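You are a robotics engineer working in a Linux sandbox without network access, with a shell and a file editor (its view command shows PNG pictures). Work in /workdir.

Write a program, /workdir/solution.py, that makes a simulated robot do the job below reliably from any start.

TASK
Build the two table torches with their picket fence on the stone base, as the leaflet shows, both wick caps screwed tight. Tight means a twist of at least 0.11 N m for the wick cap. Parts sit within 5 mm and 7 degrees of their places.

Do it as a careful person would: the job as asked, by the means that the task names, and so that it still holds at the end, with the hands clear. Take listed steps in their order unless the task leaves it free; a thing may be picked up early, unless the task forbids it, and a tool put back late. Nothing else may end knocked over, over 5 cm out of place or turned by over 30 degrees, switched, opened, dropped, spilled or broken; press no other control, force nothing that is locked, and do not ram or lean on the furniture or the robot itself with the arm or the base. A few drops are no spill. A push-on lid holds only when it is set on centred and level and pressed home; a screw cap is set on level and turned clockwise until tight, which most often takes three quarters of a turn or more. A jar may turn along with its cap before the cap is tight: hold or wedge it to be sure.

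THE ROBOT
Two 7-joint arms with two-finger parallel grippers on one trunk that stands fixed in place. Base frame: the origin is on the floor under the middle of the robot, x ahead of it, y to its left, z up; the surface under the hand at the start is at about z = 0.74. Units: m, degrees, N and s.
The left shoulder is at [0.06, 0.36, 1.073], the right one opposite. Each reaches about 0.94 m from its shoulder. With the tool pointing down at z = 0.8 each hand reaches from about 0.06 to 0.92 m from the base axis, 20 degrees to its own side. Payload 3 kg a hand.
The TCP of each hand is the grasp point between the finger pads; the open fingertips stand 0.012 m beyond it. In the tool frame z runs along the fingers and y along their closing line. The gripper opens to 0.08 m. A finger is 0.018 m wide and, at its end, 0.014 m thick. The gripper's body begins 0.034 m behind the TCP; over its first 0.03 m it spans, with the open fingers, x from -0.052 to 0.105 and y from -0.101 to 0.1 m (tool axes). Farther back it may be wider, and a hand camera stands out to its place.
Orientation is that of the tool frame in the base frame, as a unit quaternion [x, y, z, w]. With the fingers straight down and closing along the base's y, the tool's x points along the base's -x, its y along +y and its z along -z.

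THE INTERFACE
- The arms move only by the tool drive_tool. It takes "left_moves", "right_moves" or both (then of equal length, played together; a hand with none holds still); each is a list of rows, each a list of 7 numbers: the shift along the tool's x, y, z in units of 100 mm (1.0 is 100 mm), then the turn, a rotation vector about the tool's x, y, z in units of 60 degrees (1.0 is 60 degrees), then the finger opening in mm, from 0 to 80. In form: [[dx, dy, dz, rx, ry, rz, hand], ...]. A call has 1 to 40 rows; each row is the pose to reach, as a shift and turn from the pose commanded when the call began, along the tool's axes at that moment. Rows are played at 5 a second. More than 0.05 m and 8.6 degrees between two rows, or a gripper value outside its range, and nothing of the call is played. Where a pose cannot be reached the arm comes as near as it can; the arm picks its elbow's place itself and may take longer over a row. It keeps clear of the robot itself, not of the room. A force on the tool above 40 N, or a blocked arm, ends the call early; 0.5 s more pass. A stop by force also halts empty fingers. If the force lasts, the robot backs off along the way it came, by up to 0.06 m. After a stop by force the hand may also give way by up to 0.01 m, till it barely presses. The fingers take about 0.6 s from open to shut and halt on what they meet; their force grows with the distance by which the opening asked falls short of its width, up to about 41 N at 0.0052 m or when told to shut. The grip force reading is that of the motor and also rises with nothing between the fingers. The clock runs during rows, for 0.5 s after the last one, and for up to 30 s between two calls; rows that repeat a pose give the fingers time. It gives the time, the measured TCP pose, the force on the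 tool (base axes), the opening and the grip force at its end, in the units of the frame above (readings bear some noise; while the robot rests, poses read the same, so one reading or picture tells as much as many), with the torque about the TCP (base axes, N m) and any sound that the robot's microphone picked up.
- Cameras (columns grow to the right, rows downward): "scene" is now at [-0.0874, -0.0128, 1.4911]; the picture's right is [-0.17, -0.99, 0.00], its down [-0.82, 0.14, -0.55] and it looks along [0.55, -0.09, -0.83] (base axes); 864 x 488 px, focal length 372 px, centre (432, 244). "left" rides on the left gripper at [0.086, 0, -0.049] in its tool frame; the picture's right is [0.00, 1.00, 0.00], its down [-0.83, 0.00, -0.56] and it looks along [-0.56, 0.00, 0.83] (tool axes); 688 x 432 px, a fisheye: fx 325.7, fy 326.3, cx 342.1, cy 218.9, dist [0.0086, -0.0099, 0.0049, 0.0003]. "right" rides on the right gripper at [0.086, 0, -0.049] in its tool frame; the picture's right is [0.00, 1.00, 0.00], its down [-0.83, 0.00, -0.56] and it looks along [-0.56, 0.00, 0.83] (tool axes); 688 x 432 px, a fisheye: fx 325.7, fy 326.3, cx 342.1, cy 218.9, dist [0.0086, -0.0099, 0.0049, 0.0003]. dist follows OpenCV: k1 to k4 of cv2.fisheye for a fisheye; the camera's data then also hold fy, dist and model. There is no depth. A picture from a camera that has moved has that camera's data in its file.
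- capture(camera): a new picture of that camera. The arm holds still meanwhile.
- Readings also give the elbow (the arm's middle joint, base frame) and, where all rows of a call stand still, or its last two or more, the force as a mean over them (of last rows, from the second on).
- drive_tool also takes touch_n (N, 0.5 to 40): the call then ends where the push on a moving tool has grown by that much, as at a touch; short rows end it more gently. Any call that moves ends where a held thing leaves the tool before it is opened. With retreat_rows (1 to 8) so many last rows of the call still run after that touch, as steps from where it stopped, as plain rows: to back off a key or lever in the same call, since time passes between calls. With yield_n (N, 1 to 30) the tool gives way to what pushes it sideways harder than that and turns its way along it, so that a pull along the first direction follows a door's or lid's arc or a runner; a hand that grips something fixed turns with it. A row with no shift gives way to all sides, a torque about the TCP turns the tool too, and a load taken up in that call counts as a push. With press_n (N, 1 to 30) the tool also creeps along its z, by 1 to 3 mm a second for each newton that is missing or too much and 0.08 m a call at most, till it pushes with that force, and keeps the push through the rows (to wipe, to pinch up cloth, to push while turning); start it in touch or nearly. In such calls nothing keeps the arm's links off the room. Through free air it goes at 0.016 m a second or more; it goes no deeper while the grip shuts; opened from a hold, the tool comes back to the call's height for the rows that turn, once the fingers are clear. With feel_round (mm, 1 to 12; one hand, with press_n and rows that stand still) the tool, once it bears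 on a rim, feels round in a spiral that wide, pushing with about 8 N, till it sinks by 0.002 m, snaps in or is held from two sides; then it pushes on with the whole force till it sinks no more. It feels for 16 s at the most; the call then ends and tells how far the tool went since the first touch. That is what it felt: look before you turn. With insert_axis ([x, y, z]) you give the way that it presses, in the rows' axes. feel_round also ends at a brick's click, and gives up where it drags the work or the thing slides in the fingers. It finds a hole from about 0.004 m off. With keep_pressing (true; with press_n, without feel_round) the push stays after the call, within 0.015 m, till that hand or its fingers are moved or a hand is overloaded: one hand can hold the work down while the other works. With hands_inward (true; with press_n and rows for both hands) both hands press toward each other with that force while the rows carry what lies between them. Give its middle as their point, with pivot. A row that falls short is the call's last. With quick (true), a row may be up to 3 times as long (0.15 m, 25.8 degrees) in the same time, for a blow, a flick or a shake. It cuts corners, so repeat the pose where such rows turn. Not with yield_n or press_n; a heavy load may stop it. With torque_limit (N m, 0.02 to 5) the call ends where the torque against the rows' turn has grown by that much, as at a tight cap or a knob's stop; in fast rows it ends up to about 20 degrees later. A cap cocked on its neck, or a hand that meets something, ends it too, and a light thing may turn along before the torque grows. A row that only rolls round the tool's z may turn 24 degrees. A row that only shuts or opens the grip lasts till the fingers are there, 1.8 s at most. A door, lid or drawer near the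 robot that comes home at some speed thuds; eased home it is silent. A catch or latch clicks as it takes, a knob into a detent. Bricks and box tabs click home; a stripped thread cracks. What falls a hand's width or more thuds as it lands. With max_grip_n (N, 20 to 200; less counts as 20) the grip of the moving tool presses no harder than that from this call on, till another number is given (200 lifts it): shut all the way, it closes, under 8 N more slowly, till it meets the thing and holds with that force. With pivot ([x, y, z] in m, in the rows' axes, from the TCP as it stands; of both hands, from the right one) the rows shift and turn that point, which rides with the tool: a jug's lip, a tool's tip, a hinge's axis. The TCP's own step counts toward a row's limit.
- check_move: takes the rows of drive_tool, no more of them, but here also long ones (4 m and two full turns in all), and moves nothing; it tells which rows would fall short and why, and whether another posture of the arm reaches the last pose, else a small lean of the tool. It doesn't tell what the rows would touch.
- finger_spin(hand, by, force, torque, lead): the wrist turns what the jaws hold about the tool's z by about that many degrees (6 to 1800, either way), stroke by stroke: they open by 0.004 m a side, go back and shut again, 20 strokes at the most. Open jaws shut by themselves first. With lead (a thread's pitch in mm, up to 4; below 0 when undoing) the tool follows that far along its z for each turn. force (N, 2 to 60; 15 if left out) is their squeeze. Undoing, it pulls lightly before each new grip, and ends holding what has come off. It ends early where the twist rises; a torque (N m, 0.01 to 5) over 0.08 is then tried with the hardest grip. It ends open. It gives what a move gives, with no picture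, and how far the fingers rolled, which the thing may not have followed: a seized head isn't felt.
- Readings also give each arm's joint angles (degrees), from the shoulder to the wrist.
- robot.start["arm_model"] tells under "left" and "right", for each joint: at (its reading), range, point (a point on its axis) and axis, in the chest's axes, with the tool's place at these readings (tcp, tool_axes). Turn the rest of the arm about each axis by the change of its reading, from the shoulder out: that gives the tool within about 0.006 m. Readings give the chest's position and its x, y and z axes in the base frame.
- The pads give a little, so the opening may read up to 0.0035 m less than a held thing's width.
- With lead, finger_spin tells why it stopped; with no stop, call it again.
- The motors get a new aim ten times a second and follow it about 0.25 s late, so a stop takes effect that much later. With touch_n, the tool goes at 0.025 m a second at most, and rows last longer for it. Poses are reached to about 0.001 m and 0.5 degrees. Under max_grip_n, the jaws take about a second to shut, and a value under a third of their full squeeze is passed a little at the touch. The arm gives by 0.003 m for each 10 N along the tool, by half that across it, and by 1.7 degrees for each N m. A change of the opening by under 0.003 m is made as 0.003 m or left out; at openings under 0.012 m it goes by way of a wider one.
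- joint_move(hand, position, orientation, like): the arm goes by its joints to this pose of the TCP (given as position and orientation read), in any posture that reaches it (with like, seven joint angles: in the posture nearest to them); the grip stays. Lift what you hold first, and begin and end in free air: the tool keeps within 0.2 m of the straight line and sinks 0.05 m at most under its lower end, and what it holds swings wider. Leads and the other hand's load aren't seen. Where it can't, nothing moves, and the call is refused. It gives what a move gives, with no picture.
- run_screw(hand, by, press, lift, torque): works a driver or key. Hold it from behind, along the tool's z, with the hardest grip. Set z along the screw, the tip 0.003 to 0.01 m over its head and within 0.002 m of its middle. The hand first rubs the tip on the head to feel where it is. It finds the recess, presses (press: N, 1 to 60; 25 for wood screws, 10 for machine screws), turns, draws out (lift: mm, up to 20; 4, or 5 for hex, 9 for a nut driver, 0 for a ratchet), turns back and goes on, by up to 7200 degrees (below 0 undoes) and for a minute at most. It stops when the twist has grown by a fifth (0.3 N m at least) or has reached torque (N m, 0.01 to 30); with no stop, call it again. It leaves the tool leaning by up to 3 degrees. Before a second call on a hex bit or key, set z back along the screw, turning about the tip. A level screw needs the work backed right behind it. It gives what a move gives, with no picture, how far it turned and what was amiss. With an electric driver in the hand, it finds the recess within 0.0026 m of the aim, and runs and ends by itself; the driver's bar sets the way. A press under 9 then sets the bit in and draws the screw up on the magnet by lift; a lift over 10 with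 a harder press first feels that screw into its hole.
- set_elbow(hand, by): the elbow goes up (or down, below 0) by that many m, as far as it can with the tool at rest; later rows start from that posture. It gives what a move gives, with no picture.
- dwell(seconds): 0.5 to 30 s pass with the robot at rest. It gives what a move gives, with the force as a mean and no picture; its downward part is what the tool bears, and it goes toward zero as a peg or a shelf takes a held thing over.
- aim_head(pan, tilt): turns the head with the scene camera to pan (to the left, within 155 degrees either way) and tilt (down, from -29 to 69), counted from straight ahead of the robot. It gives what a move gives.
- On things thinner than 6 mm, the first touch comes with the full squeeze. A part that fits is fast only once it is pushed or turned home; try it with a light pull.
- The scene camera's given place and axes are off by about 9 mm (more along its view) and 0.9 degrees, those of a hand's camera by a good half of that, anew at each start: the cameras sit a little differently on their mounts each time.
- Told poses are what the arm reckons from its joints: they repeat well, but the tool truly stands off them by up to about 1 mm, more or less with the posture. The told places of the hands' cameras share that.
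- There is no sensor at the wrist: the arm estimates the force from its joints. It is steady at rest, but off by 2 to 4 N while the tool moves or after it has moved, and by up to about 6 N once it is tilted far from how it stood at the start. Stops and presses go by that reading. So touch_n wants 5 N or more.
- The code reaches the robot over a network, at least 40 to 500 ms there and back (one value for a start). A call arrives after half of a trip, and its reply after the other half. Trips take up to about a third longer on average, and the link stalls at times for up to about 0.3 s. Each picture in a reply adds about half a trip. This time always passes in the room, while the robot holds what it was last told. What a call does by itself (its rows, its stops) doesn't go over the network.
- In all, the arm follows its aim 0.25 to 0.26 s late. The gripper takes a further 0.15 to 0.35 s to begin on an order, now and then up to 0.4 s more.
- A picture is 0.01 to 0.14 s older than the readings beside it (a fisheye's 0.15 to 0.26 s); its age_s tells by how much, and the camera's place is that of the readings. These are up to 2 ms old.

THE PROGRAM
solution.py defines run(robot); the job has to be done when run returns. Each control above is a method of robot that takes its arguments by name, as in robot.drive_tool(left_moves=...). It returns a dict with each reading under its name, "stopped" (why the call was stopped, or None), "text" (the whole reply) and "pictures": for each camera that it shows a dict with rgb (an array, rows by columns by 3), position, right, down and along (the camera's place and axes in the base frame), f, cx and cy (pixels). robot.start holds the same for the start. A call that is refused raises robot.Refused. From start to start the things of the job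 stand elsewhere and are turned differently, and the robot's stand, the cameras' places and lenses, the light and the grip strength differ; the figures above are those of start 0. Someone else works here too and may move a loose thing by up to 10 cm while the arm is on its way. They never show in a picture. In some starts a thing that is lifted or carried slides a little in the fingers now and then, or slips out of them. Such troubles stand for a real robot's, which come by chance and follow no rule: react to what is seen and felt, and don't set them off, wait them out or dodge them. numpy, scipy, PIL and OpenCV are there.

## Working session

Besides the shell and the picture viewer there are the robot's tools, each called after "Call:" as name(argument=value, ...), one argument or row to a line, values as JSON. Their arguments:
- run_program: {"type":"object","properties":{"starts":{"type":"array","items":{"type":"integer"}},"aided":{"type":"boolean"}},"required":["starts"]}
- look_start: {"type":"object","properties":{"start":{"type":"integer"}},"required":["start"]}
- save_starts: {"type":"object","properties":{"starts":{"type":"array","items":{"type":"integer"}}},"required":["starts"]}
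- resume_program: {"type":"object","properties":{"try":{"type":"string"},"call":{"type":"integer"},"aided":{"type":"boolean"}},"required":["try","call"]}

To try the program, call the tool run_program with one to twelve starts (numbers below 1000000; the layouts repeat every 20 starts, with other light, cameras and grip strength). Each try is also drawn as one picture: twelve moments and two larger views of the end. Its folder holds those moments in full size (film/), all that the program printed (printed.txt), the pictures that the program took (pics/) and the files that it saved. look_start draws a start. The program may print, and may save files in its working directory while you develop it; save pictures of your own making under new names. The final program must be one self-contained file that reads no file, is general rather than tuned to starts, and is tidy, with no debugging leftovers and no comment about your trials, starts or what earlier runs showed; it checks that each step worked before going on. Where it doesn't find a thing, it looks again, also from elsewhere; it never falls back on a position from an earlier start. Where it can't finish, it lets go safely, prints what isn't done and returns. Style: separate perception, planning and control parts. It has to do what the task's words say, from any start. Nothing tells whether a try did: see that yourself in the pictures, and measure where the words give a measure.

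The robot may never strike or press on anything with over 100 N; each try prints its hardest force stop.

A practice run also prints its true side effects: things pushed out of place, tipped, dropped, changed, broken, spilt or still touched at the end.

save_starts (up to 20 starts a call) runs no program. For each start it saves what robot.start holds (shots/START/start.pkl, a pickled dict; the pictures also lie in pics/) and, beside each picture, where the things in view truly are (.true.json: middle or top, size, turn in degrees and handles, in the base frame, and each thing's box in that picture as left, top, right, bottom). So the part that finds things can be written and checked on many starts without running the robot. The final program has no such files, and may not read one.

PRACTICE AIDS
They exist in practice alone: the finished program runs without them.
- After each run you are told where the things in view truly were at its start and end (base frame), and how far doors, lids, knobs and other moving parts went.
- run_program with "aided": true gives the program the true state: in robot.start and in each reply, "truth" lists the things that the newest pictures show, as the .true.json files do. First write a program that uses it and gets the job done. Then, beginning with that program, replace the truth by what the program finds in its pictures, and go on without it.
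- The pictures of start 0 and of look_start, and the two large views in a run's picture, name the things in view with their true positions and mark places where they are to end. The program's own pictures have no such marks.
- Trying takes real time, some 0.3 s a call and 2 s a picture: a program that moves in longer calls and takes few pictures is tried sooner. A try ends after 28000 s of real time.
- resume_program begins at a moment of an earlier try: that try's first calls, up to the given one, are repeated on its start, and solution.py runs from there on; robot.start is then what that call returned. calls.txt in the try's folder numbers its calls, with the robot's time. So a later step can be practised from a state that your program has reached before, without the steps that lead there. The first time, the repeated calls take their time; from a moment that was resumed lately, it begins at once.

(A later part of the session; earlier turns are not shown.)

View /workdir/view/a.png

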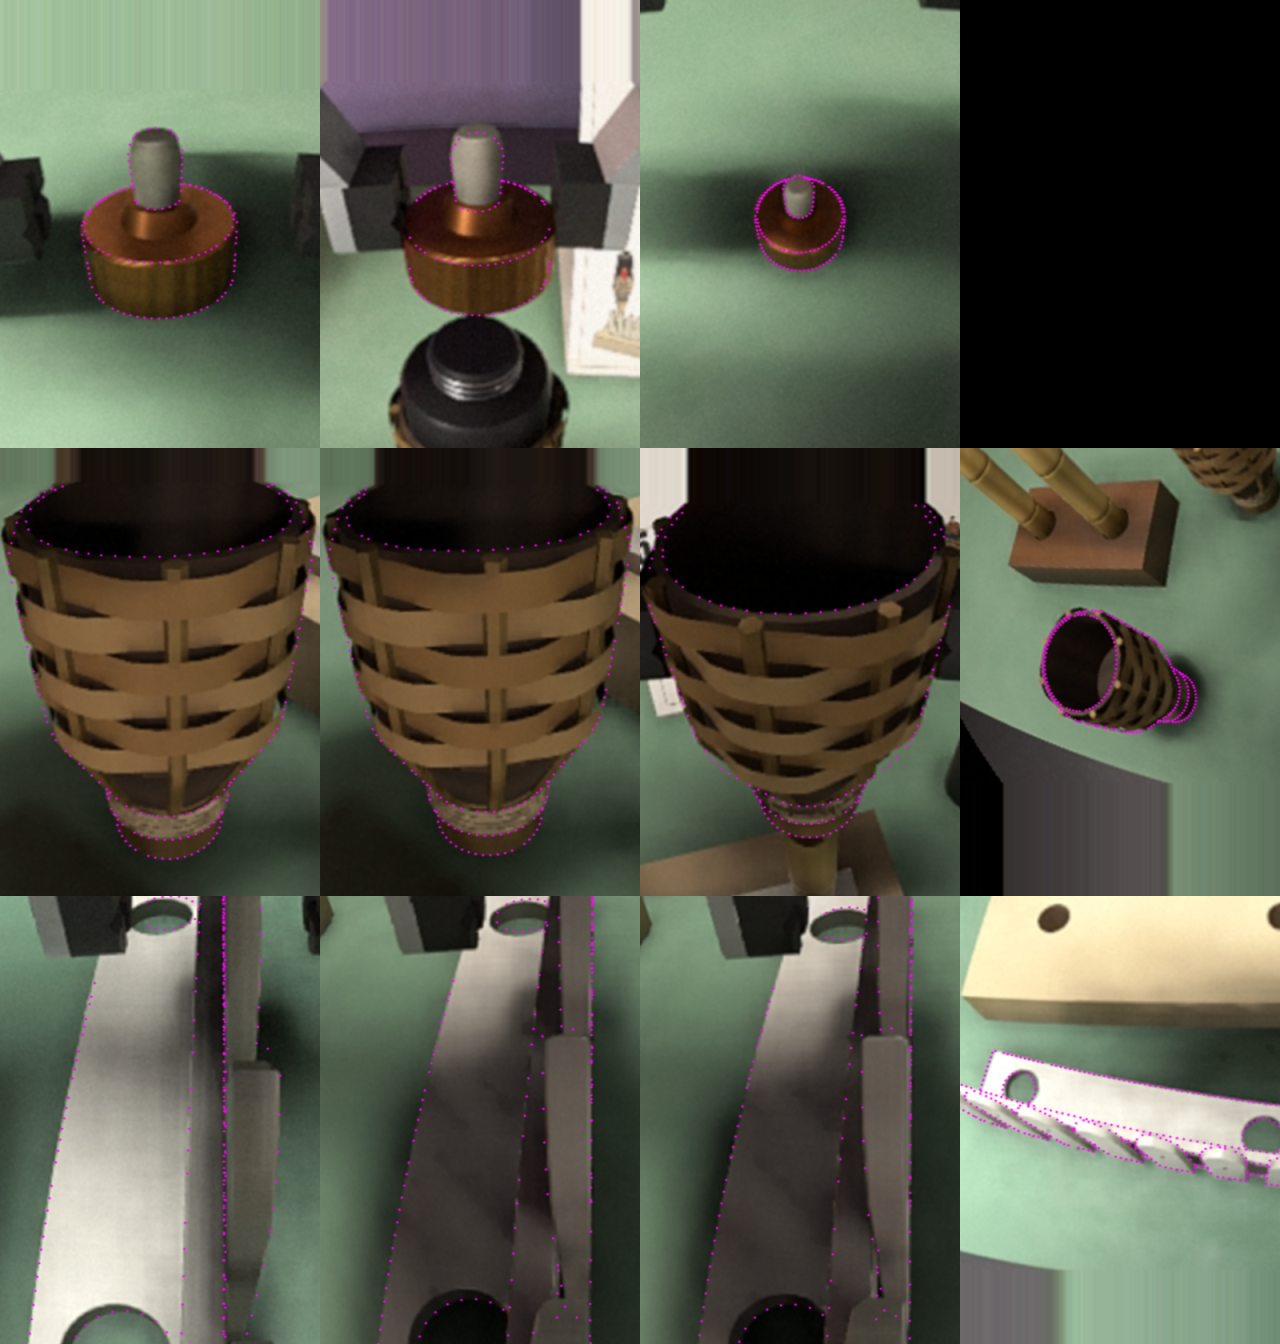

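View /workdir/view/b.png

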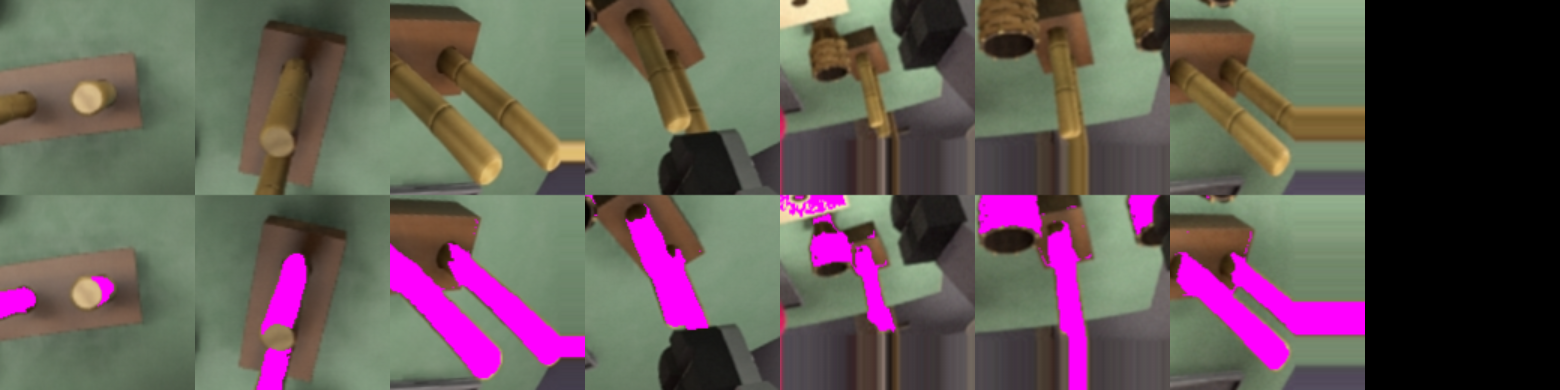

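```bash
cd /workdir && ls src dev && wc -l src/* && cat src/10* src/20* src/30*
```

```text
dev:
base.py
dimfit.py
dims.py
exp.py
geo.py
kin.py
lg.sh
lib.py
room.py
sheet.py
show.py
t_cal.py
t_cls.py
t_col.py
t_dbg.py
t_edge.py
t_f.py
t_lay.py
t_plan.py
t_pred.py
t_rect.py
t_room.py
t_search.py
t_surv.py
t_tint.py
trace.py

src:
10_head.py
20_shapes.py
30_view.py
35_fit.py
40_search.py
50_world.py
60_body.py
65_plan.py
70_control.py
80_job.py
   56 src/10_head.py
  158 src/20_shapes.py
  106 src/30_view.py
   96 src/35_fit.py
   86 src/40_search.py
  120 src/50_world.py
  164 src/60_body.py
  184 src/65_plan.py
  136 src/70_control.py
  316 src/80_job.py
 1422 total
"""Builds the two table torches and their picket fence on the stone base.

The steps follow the leaflet: canes into the stone, fence over the canes, baskets on the
canes, canisters into the baskets, wick caps on and tight. Lengths are in m, angles in
degrees. The parts of this file: shapes, perception, planning, control, the job.
"""
from collections import Counter
from dataclasses import dataclass, replace
from functools import cached_property, partial
from itertools import product

import cv2
import numpy as np
from scipy.ndimage import binary_erosion, binary_opening
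from scipy.spatial import ConvexHull, KDTree
from scipy.spatial.distance import cdist
from scipy.spatial.transform import Rotation

cv2.setNumThreads(1)

TABLE = 0.74
UP = np.array([0.0, 0.0, 1.0])


class Trouble(Exception):
    """A step did not work."""


def placed(position, yaw=0.0):
    """The upright frame at a position, as a 4 x 4 matrix."""
    frame = np.eye(4)
    frame[:3, :3] = Rotation.from_euler("z", yaw, degrees=True).as_matrix()
    frame[:3, 3] = position
    return frame


def apply(frame, points):
    return np.asarray(points) @ frame[:3, :3].T + frame[:3, 3]


def yaw_of(frame):
    return np.degrees(np.arctan2(frame[1, 0], frame[0, 0]))


def lean_of(frame):
    return np.degrees(np.arccos(np.clip(frame[2, 2], -1, 1)))


def wrapped(angle):
    return (angle + 180) % 360 - 180


def length(vectors):
    return np.linalg.norm(vectors, axis=-1)


# ======================================================================== shapes


def ring(radius, z, x=0.0, y=0.0, count=40):
    turn = np.linspace(0, 2 * np.pi, count, endpoint=False)
    return np.c_[x + radius * np.cos(turn), y + radius * np.sin(turn), np.full(count, z)]


def lathe(*profile):
    """A convex round body from (radius, height) pairs."""
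    return np.concatenate([ring(radius, z) for radius, z in profile])


def block(xs, ys, zs):
    return np.array([(x, y, z) for x in xs for y in ys for z in zs], float)


def trace(corners, spacing):
    """Evenly spaced points and their directions along a closed line."""
    steps = np.roll(corners, -1, axis=0) - corners
    sizes = length(steps)
    ends = np.cumsum(sizes)
    at = np.arange(spacing / 2, ends[-1], spacing)
    i = np.searchsorted(ends, at)
    directions = steps[i] / sizes[i, None]
    return corners[i] + directions * (at - ends[i] + sizes[i])[:, None], directions


class Shape:
    """A thing as convex pieces, and further edges that show on it. Its origin is under its foot."""

    def __init__(self, colour, pieces, edges=(), spacing=0.002):
        self.colour, self.pieces, self.edges, self.spacing = colour, pieces, list(edges), spacing
        self.faces = [np.unique(ConvexHull(piece).equations.round(7), axis=0) for piece in pieces]
        self.corners = np.concatenate(pieces)
        self.height = self.corners[:, 2].max()

    def distance(self, points):
        """About how far the points are outside the thing; below 0 inside."""
        return np.min([(points @ f[:, :3].T + f[:, 3]).max(axis=1) for f in self.faces], axis=0)

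    @cached_property
    def balls(self):
        """Small balls (x, y, z, radius) that line the surface from within."""
        axes = [np.arange(low + 0.002, high, 0.008) for low, high in zip(self.corners.min(0), self.corners.max(0))]
        points = np.stack(np.meshgrid(*axes), axis=-1).reshape(-1, 3)
        sparse = np.unique(np.round(self.corners / 0.005), axis=0, return_index=True)[1]
        balls = np.r_[np.c_[points, -self.distance(points)], np.c_[self.corners[sparse], 0 * sparse]]
        return balls[(balls[:, 3] >= 0) & (balls[:, 3] < 0.008)]

    def hides(self, eye, points, skin=0.0004):
        """Which of the points lie behind the thing as seen from the eye."""
        hidden = np.zeros(len(points), bool)
        for faces in self.faces:
            rate = (points - eye) @ faces[:, :3].T
            reach = -(faces[:, :3] @ eye + faces[:, 3] + skin) / np.where(rate == 0, 1e-12, rate)
            enters = np.where(rate < 0, reach, 0).max(axis=1)
            leaves = np.where(rate >= 0, reach, 1).min(axis=1)
            hidden |= enters < np.minimum(leaves, 1)
        return hidden

    def outline(self, eye):
        """Points and directions of the edges that can be seen from the eye."""
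        along = self.corners.mean(axis=0) - eye
        axes = np.linalg.svd(along[None])[2]
        lines = list(self.edges)
        for piece in self.pieces:
            seen = (piece - eye) @ axes.T
            flat = (seen[:, 1:] / seen[:, :1]).astype(np.float32)
            lines.append(piece[cv2.convexHull(flat, returnPoints=False)[:, 0]])
        traces = [trace(line, self.spacing) for line in lines]
        points, directions = (np.concatenate(part) for part in zip(*traces))
        shown = ~self.hides(eye, points)
        return points[shown], directions[shown]


HOLE_Y = 0.07
STONE_TOP = 0.036
STONE_SHAPE = Shape(
    "sand", [block((-0.055, 0.055), (-0.12, 0.12), (0, STONE_TOP))],
    [block((-0.055, 0.055), (-0.12, 0.12), (STONE_TOP,))[[0, 1, 3, 2]]]
    + [ring(0.0106, STONE_TOP, y=y) for y in (-HOLE_Y, HOLE_Y)], spacing=0.003)


CANE_SHAPE = Shape("bamboo", [lathe((0.0083, 0), (0.0099, 0.005), (0.0099, 0.135), (0.0083, 0.14))])

WALL_X = -0.019
PLATE_TOP = 0.008
PICKET = ((0.009, 0), (0.009, 0.064), (0.006, 0.072), (0, 0.078))
FENCE_SHAPE = Shape(
    "white",
    [block((WALL_X, 0.019), (-0.095, 0.095), (0, PLATE_TOP)),
     block((WALL_X, -0.0155), (-0.095, 0.095), (0.047, 0.055))]
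    + [np.concatenate([block((-0.023, WALL_X), (y - half, y + half), (z,)) for half, z in PICKET])
       for y in 0.028 * np.arange(-3, 4)],
    [ring(0.0116, PLATE_TOP, y=y) for y in (-HOLE_Y, HOLE_Y)], spacing=0.003)

BASKET_SHAPE = Shape(
    "wicker",
    [lathe((0.014, 0), (0.014, 0.02)), lathe((0.0157, 0.01), (0.0157, 0.019)),
     lathe((0.0145, 0.02), (0.0255, 0.046), (0.026, 0.081), (0.0235, 0.088))],
    [ring(0.0217, 0.088)])

CANISTER_SHAPE = Shape(
    "black",
    [lathe((0.0195, 0), (0.0205, 0.002), (0.0205, 0.052), (0.0188, 0.055)),
     lathe((0.0115, 0.05), (0.0115, 0.065))])

CAP_SHAPE = Shape(
    "copper",
    [lathe((0.0155, 0), (0.0155, 0.013), (0.015, 0.014)), lathe((0.004, 0.012), (0.004, 0.033))],
    spacing=0.0015)

FINGER_SHAPE = Shape("black", [np.r_[block((-0.009, 0.009), (0, 0.014), (0.0135,)),
                                     block((-0.011, 0.011), (0, 0.028), (-0.036,))]])


@dataclass(frozen=True)
class Kind:
    """A kind of part and how it is handled. Heights count from the table."""
    name: str
    shape: Shape
    grip: tuple
    width: float
    opening: float
    entry: float
    seat: float
    stands: float = 0.0
    round: bool = True


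STONE = Kind("stone", STONE_SHAPE, (0, 0, 0), 0.11, 0, entry=0, seat=0, round=False)
CANE = Kind("cane", CANE_SHAPE, (0, 0, 0.124), 0.0192, 0.044, entry=STONE_TOP, seat=0.008, stands=0.006)
FENCE = Kind("fence", FENCE_SHAPE, (WALL_X, 0, 0.062), 0.0081, 0.034, entry=0.148, seat=STONE_TOP, round=False)
BASKET = Kind("basket", BASKET_SHAPE, (0, 0, 0.070), 0.052, 0.075, entry=0.148, seat=0.126)
CANISTER = Kind("canister", CANISTER_SHAPE, (0, 0, 0.057), 0.0406, 0.064, entry=0.214, seat=0.1715)
CAP = Kind("cap", CAP_SHAPE, (0, 0, 0.021), 0.031, 0.054, entry=0.2365, seat=0.2335)
PARTS = {CANE: 2, FENCE: 1, BASKET: 2, CANISTER: 2, CAP: 2}
GOES_ON = {FENCE: CANE, BASKET: CANE, CANISTER: BASKET, CAP: CANISTER}
TORCHES = {"left": HOLE_Y, "right": -HOLE_Y}
CAP_TIGHT = 0.2265


@dataclass(eq=False)
class Thing:
    kind: Kind
    frame: np.ndarray

    @property
    def shape(self):
        return self.kind.shape

    @property
    def place(self):
        return self.frame[:3, 3]

    def balls(self):
        return np.c_[apply(self.frame, self.shape.balls[:, :3]), self.shape.balls[:, 3]]
# ======================================================================== perception


# Bounds on log(R/G), log(G/B) and log(G), each counted from the table's own colour.
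COLOURS = {
    "table": ((-0.15, 0.17), (-0.045, 0.11), (-1.6, 0.7)),
    "sand": ((0.22, 0.38), (-0.02, 0.17), (-0.85, 1.0)),
    "white": ((0.07, 0.28), (-0.24, -0.02), (-0.65, 1.2)),
    "bamboo": ((0.27, 0.50), (0.18, 0.60), (-1.0, 0.6)),
    "wicker": ((0.25, 0.53), (-0.08, 0.42), (-3.5, -0.35)),
    "black": ((0.05, 0.30), (-0.28, -0.04), (-2.5, -0.7)),
    "copper": ((0.36, 0.85), (0.05, 0.70), (-1.3, 0.7)),
    "orange": ((0.90, 2.00), (-0.05, 0.70), (-1.8, 0.4)),
}
BIT = {name: 1 << i for i, name in enumerate(COLOURS)}
FINGER_ROW = 305


class View:
    """One picture, with the place and lens of its camera."""

    def __init__(self, picture, tool=None, hiders=()):
        self.rgb = np.ascontiguousarray(picture["rgb"], np.uint8)
        self.told = np.eye(4)
        self.told[:3, :3] = np.array([picture["right"], picture["down"], picture["along"]]).T
        self.told[:3, 3] = picture["position"]
        self.focal = np.array([picture["f"], picture.get("fy", picture["f"])])
        self.centre = np.array([picture["cx"], picture["cy"]])
        self.fisheye = picture.get("dist")
        self.tool, self.hiders = tool, list(hiders)
        self.correct(np.zeros(6))

    @cached_property
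    def smooth(self):
        return cv2.GaussianBlur(self.rgb.astype(np.float32), (0, 0), 0.6)

    @cached_property
    def colours(self):
        """For each pixel, the bits of the colours that it may have."""
        red, green, blue = cv2.split(np.log(cv2.GaussianBlur(self.rgb.astype(np.float32), (0, 0), 1) + 6))
        tones = cv2.merge([red - green, green - blue, green])
        table = (tones[..., 0] < -0.12) & (tones[..., 1] > 0.06)
        if table.any():
            tones -= np.median(tones[table], axis=0)
        bits = sum(cv2.inRange(tones, *np.transpose(bounds)) & BIT[name] for name, bounds in COLOURS.items())
        bits[self.rgb[..., 0] > 248] = BIT["sand"] | BIT["white"] | BIT["copper"] | BIT["bamboo"]
        return bits

    def colours_at(self, points):
        """The colour bits at the points, and which of the points are in clear view."""
        pixels = self.project(points)
        shown = self.shows(pixels)
        columns, rows = np.moveaxis(np.rint(pixels * shown[..., None]).astype(int), -1, 0)
        bits = self.colours[rows, columns] * shown
        if self.tool is not None:
            bits[rows >= FINGER_ROW] &= BIT["table"]
            shown &= (rows < FINGER_ROW) | (bits > 0)
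        return bits, shown

    def correct(self, mount):
        """Takes the camera to sit on its mount by this shift and turn (rad) otherwise than told."""
        self.frame = self.told @ nudge(mount)
        self.eye = self.frame[:3, 3]

    def project(self, points):
        """Pixels of points in the base frame; far outside the picture for points behind it."""
        seen = (points - self.eye.astype(points.dtype)) @ self.frame[:3, :3].astype(points.dtype)
        across, depth = seen[..., :2], seen[..., 2]
        if self.fisheye is None:
            scale = 1 / np.maximum(depth, 1e-4)
        else:
            radius = np.hypot(across[..., 0], across[..., 1]) + 1e-9
            angle = np.arctan2(radius, depth)
            scale = angle * np.polyval([*self.fisheye[::-1], 1], np.minimum(angle**2, 2)) / radius
        return (across * scale[..., None] * self.focal + self.centre).astype(points.dtype)

    def shows(self, pixels, border=2):
        size = np.array(self.rgb.shape[1::-1])
        inside = ((pixels >= border) & (pixels < size - 1 - border)).all(axis=-1)
        if self.fisheye is not None:
            inside &= length((pixels - self.centre) / self.focal) < 1.05
        return inside

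    def edge_strength(self, pixels, normals, reach):
        """How sharply the colour changes at each half pixel along the normals."""
        steps = np.arange(-2 * reach - 2, 2 * reach + 3) / 2
        spots = pixels[:, None] + steps[:, None] * normals[:, None]
        along = normals[:, None, ::-1] * [1, -1]
        colour = sum(sample(self.smooth, spots + k * along) for k in (-1, 0, 1)) / 3
        change = length(colour[:, 4:] - colour[:, :-4])
        level = length(colour[:, 4:] + colour[:, :-4]) / 2
        return change / np.sqrt(level + 30) * self.shows(spots[:, 2:-2])


def sample(image, pixels):
    return cv2.remap(image, pixels.astype(np.float32), None, cv2.INTER_LINEAR)


def nudge(change):
    """The frame for a small shift and turn (rad)."""
    frame = np.eye(4)
    frame[:3, :3] = Rotation.from_rotvec(change[3:]).as_matrix()
    frame[:3, 3] = change[:3]
    return frame
```

```bash
cd /workdir && cat src/35* src/40* src/50*
```

```text
@dataclass
class Fit:
    frame: np.ndarray
    support: float
    mount: np.ndarray


def edge_rows(shape, frame, view, hiders, axes):
    """The shape's outline in a view: pixels, normals, and how far they move along the normals
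    as the thing is nudged in the frame of the axes (6 columns) or the camera in its own (6 more)."""
    points, directions = shape.outline(apply(np.linalg.inv(frame), view.eye))
    world = apply(frame, points)
    pixels = view.project(world)
    tangents = view.project(apply(frame, points + 1e-4 * directions)) - pixels
    broadside = length(tangents) * length(world - view.eye) / (1e-4 * view.focal[0])
    keep = view.shows(pixels) & (np.diff(np.floor(np.cumsum(broadside)), prepend=0) > 0)
    for other, place in [*hiders, *view.hiders]:
        back = np.linalg.inv(place)
        keep &= ~other.hides(apply(back, view.eye), apply(back, world), skin=-0.001)
    world, pixels, tangents = world[keep], pixels[keep], tangents[keep]
    normals = tangents[:, ::-1] * [1, -1] / length(tangents)[:, None]
    slope = np.stack([((view.project(world + 1e-5 * axis) - pixels) * normals).sum(axis=1) / 1e-5
                      for axis in np.eye(3)], axis=1)
    columns = [np.c_[slope @ f[:3, :3], np.cross(world - f[:3, 3], slope) @ f[:3, :3]]
               for f in (axes, view.frame)]
    return pixels, normals, np.c_[columns[0], -columns[1]]


def vote(strength, slopes, slack):
    """Of many trial nudges, the one that lays the outline on the most edges."""
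    reach = strength.shape[1] // 2
    score = cv2.GaussianBlur(np.minimum(strength, 2.5), (0, 1), 2.0)
    rows = np.arange(len(score))
    random = np.random.default_rng(0)
    best = np.zeros(len(slack))
    for spread in (1.0, 0.4, 0.15):
        trials = best + random.normal(size=(500, len(slack))) * slack * spread
        trials[0] = best
        moves = np.clip(np.rint(2 * trials @ slopes.T).astype(int), -reach, reach) + reach
        unlikely = 0.01 * ((trials / np.maximum(slack, 1e-9)) ** 2).sum(axis=1)
        best = trials[(score[rows, moves].mean(axis=1) - unlikely).argmax()]
    return best


def nearest_edges(strength, spread):
    """For each row the offset in pixels of the strong edge near its middle, and its strength."""
    offsets = (np.arange(strength.shape[1]) - strength.shape[1] // 2) / 2
    left, middle, right = strength[:, :-2], strength[:, 1:-1], strength[:, 2:]
    peaks = np.where((middle >= left) & (middle > right), middle, 0)
    rows = np.arange(len(peaks))
    i = (peaks * np.exp(-0.5 * (offsets[1:-1] / spread) ** 2)).argmax(axis=1)
    left, middle, right = left[rows, i], middle[rows, i], right[rows, i]
    between = (right - left) / np.maximum(2 * (2 * middle - left - right), 1e-6)
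    return offsets[1:-1][i] + np.clip(between, -0.5, 0.5) / 2, peaks[rows, i]


def fit_outline(shape, frame, views, slack, hiders=(), in_hand=False, mount_slack=(0,) * 6):
    """Moves the shape from a guessed frame until its outline lies on the edges in the views.

    slack tells how far off the guess may be: shifts along and turns about the shape's own axes.
    With in_hand the frame and the slack count from the tool. With mount_slack the camera is fitted too.
    """
    def moved(by):
        return nudge(by) @ frame if in_hand else frame @ nudge(by)

    slack = np.r_[slack, mount_slack] * np.tile([1, 1, 1, *[np.pi / 180] * 3], 2)
    change, support = np.zeros(12), 0.0
    for spread in (None, 2.5, 1.5, 1.0, 1.0):
        now = moved(change[:6])
        rows = []
        for view in views:
            if any(mount_slack):
                view.correct(change[6:])
            at, axes = (view.tool @ now, view.tool) if in_hand else (now, now)
            rows.append(edge_rows(shape, at, view, hiders, axes))
        slopes = np.concatenate([row[2] for row in rows])
        if len(slopes) < 20:
            return Fit(frame, 0.0, np.zeros(6))
        reach = 6 if spread else int(np.clip(3 * length(slopes * slack).max(), 6, 60))
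        strength = np.concatenate([view.edge_strength(*row[:2], reach)
                                   for view, row in zip(views, rows) if len(row[0])])
        if spread is None:
            change = vote(strength, slopes, slack)
            continue
        offsets, peaks = nearest_edges(strength, 1.5 * spread)
        step, scaled = np.zeros(12), slopes * slack
        for _ in range(5):
            misses = offsets - slopes @ step
            weights = np.minimum(peaks, 1.5) / (1 + (1.5 * misses / spread) ** 2) ** 2 / 6
            pull = scaled.T @ (weights * offsets) - change / np.maximum(slack, 1e-9)
            step = slack * np.linalg.solve(scaled.T * weights @ scaled + np.eye(12), pull)
        change = change + step
        support = np.mean((np.abs(misses) < 1.2) & (peaks > 0.5))
    return Fit(moved(change[:6]), support, change[6:])


CELL = 0.005
LEVEL = 0.01
LOW_LEVELS = 4
PARASOL_RIM = TABLE + 0.28


class Volume:
    """What colours the views show for each cell of a box of space over the table."""

    def __init__(self, views, middle, reach, height):
        xs, ys = (np.arange(c - r, c + r, CELL, dtype=np.float32) for c, r in zip(middle, reach))
        self.ground = np.stack(np.meshgrid(xs, ys, indexing="ij"), axis=-1)
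        self.heights = np.arange(LEVEL / 2, height, LEVEL)
        self.bits = np.zeros((len(views), len(self.heights), len(xs), len(ys)), np.uint8)
        self.seen = np.zeros(self.bits.shape[1:], np.uint8)
        for k, height in enumerate(self.heights):
            points = np.dstack([self.ground, np.full(self.seen[k].shape, TABLE + height, np.float32)])
            for i, view in enumerate(views):
                self.bits[i, k], shown = view.colours_at(points)
                self.seen[k] += shown

    def count(self, colour):
        return (self.bits & BIT[colour] > 0).sum(axis=0, dtype=np.uint8)

    def share(self, colour):
        return self.count(colour) / np.maximum(self.seen, 1).astype(np.float32)

    def table(self):
        """Which cells lie over the table."""
        green = cv2.morphologyEx(np.uint8(self.share("table")[0] > 0.5), cv2.MORPH_OPEN, np.ones((5, 5), np.uint8))
        mask = np.zeros_like(green)
        if green.any():
            cv2.fillConvexPoly(mask, cv2.convexHull(cv2.findNonZero(green)), 1)
        return mask > 0

    def matches(self, shape, yaws, foot=0.0, count=4):
        """The frames at which the shape is most filled with its colour and has the table around it."""
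        contrast = self.share(shape.colour) - self.share("table")
        radius = length(shape.corners[:, :2]).max()
        half = int(radius / CELL) + 4
        steps = np.arange(-half, half + 1) * CELL
        levels = np.flatnonzero(self.heights < foot + shape.height + 0.015)
        z, x, y = np.meshgrid(self.heights[levels] - foot, steps, steps, indexing="ij")
        distance = shape.distance(np.c_[x.ravel(), y.ravel(), z.ravel()]).reshape(x.shape)
        inside = np.clip(0.5 - distance / CELL, 0, 1)
        around = (distance > 0.005) & (distance < 0.016)
        weights = inside / inside.sum() - 0.8 * around / around.sum()
        scores = np.zeros((len(yaws), *self.ground.shape[:2]), np.float32)
        for score, yaw in zip(scores, yaws):
            turn = cv2.getRotationMatrix2D((half, half), float(yaw), 1)
            for k in levels:
                score += cv2.filter2D(contrast[k], -1, cv2.warpAffine(weights[k], turn, weights[k].shape))
        scores[:, ~self.table()] = -1
        found = []
        for _ in range(count):
            i, *cell = np.unravel_index(scores.argmax(), scores.shape)
            place = self.ground[tuple(cell)]
            found.append((float(scores.max()), placed([*place, TABLE + foot], yaws[i])))
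            alike = np.abs(wrapped(np.asarray(yaws) - yaws[i])) < 45
            scores[alike[:, None, None] & (length(self.ground - place) < 0.035)] = -1
        return found

    def clutter(self):
        """Points on whatever stands on the table: where no view sees through to the table's top.

        Thin columns are left out: they are gaps between things into which no view reached.
        """
        solid = np.logical_and.accumulate(self.count("table") == 0, axis=0)
        solid &= np.logical_or.accumulate(binary_erosion(self.table(), iterations=3)) & (self.seen[0] >= 2)
        solid = solid[:, ::2, ::2]
        solid[LOW_LEVELS:] = binary_opening(solid[LOW_LEVELS:], np.ones((1, 5, 5)))
        k, i, j = np.nonzero(solid & ~binary_erosion(solid, border_value=1))
        return np.c_[self.ground[2 * i, 2 * j], TABLE + self.heights[k]]


def parasol_points(views):
    """Points on the rim of the parasol that reaches over the table, and on its canopy."""
    xs, ys = np.meshgrid(np.arange(0.3, 1.4, CELL), np.arange(-0.7, 0.9, CELL))
    plane = np.dstack([xs, ys, np.full(xs.shape, PARASOL_RIM)])
    orange = sum(view.colours_at(plane)[0] & BIT["orange"] > 0 for view in views)
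    inner = cv2.morphologyEx(np.uint8(orange > 0), cv2.MORPH_OPEN, np.ones((9, 9), np.uint8)) > 0
    if not inner.any():
        return np.zeros((0, 3))
    corners = plane[inner][ConvexHull(plane[inner][:, :2]).vertices]
    rim, directions = trace(corners, 0.012)
    return np.concatenate([rim + rise * (np.cross(UP, directions) + UP) for rise in (0, 0.02, 0.04, 0.06)])


LEAST_SUPPORT = 0.5
STONE_YAWS = np.arange(-40, 41, 10)
# How far a thing may be from where it is thought to be: shifts along and turns about x, y and z.
STONE_SLACK = (0.003, 0.003, 0, 0, 0, 1)
STANDING_SLACK = (0.004, 0.004, 0, 0, 0, 3)
BUILT_SLACK = (0.0015, 0.0015, 0.0005, 1, 1, 0.5)
PLACED_SLACK = (0.0015, 0.0015, 0.003, 1.5, 1.5, 0.5)
HELD_SLACK = (0.002, 0.0003, 0.002, 1, 2, 0.5)
MOUNT_SLACK = (0.004, 0.004, 0.005, 0.4, 0.4, 0.4)


class World:
    """Where things are, as far as the pictures have shown."""

    def __init__(self):
        self.stone, self.middle = None, None
        self.built, self.loose = {}, []
        self.room, self.sides, self.table = None, None, None

    def others(self, *left_out):
        return [thing for thing in (self.stone, *self.built.values(), *self.loose) if thing not in left_out]

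    def seat(self, kind, y):
        return self.stone.frame @ placed((0, y, kind.seat))

    def bearers(self, kind, y):
        """The parts on which a part of this kind goes."""
        return [thing for (other, at), thing in self.built.items()
                if other is GOES_ON.get(kind) and (at == y or not kind.round)]

    def mouth(self, kind, y):
        """The frame at which a part begins to go onto its seat."""
        tops = np.array([apply(thing.frame, thing.shape.height * UP) for thing in self.bearers(kind, y)])
        if len(tops) == 0:
            return self.stone.frame @ placed((0, y, kind.entry))
        across = (tops[0] - tops[-1]) * np.sign(tops[0, 1] - tops[-1, 1])
        return placed([*tops.mean(axis=0)[:2], TABLE + kind.entry], np.degrees(np.arctan2(-across[0], across[1])))

    def measure(self, thing, views, slack):
        """Corrects a thing's frame by the views; tells whether they show it there."""
        hiders = [(other.shape, other.frame) for other in self.others(thing)
                  if length(other.place[:2] - thing.place[:2]) < 0.25]
        slack = (*slack[:5], 0 if thing.kind.round else slack[5])
        fit = fit_outline(thing.shape, thing.frame, views, slack, hiders)
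        if fit.support >= LEAST_SUPPORT:
            self.shift(thing, fit.frame)
        return fit.support >= LEAST_SUPPORT

    def shift(self, thing, frame):
        if thing is self.stone:
            for part in self.built.values():
                part.frame = frame @ np.linalg.inv(thing.frame) @ part.frame
        thing.frame = frame

    def spot_stone(self, views):
        """Takes the stone to be at the likeliest place; tells whether anything there is like it."""
        middle, reach = ((0.62, 0), (0.35, 0.35)) if self.middle is None else (self.middle, (0.26, 0.35))
        score, frame = Volume(views, middle, reach, 0.06).matches(STONE.shape, STONE_YAWS, count=1)[0]
        if score < 0.5:
            return False
        self.stone = self.stone or Thing(STONE, frame)
        self.shift(self.stone, frame)
        return True

    def find_stone(self, views):
        return (self.measure(self.stone, views, STONE_SLACK)
                or self.spot_stone(views) and self.measure(self.stone, views, (0.005, 0.005, 0, 0, 0, 4)))

    def calibrate(self, views):
        """How a hand's camera sits on its mount, from its views of the stone from several sides."""
        fit = fit_outline(STONE.shape, self.stone.frame, views, (0.005, 0.005, 0.0005, 0.05, 0.05, 2),
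                          mount_slack=MOUNT_SLACK)
        if fit.support < LEAST_SUPPORT:
            raise Trouble("the stone is not seen clearly")
        for view in views:
            view.correct(fit.mount)
        self.shift(self.stone, placed([*fit.frame[:2, 3], TABLE], yaw_of(fit.frame)))
        return fit.mount

    def missing(self, kind):
        return PARTS[kind] - sum(thing.kind is kind for thing in self.others())

    def find_parts(self, views):
        """Looks for the parts that are not known to be built in or to stand about."""
        volume = Volume(views, self.middle, (0.26, 0.6), 0.17)
        for kind in filter(self.missing, PARTS):
            yaws = [0] if kind.round else np.arange(-180, 180, 7.5)
            for _, frame in volume.matches(kind.shape, yaws, kind.stands, count=5):
                thing = Thing(kind, frame)
                free = self.apart(thing.place[None], self.others())[0] > 0.008
                if self.missing(kind) and free and self.measure(thing, views, STANDING_SLACK):
                    self.loose.append(thing)

    def map_room(self, views, scenes):
        """Notes the table and everything over it that is not part of the job."""
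        volume = Volume(views, self.middle + (0.04, 0), (0.3, 0.68), 0.28)
        clutter = volume.clutter()
        points = np.r_[clutter[self.apart(clutter, self.others()) > 0.012], parasol_points(scenes)]
        self.room = np.c_[points, np.full(len(points), 0.003)]
        self.table = volume.ground[binary_erosion(volume.table(), iterations=10)]
        across = volume.ground[volume.table()][:, 1]
        self.sides = (across.min(), across.max())

    @staticmethod
    def apart(points, things):
        """How far the points are from the things, as seen from above."""
        return KDTree(np.concatenate([thing.balls()[:, :2] for thing in things])).query(points[:, :2])[0]


def measure_grip(shape, grip, views):
    """A held thing's frame from the tool, corrected by the views."""
    for scale in (1, 4):
        fit = fit_outline(shape, grip, views, np.multiply(HELD_SLACK, (scale, 1, scale, 1, scale, 1)), in_hand=True)
        if fit.support >= LEAST_SUPPORT:
            return fit.frame
    raise Trouble("the part is not seen in the fingers")
```

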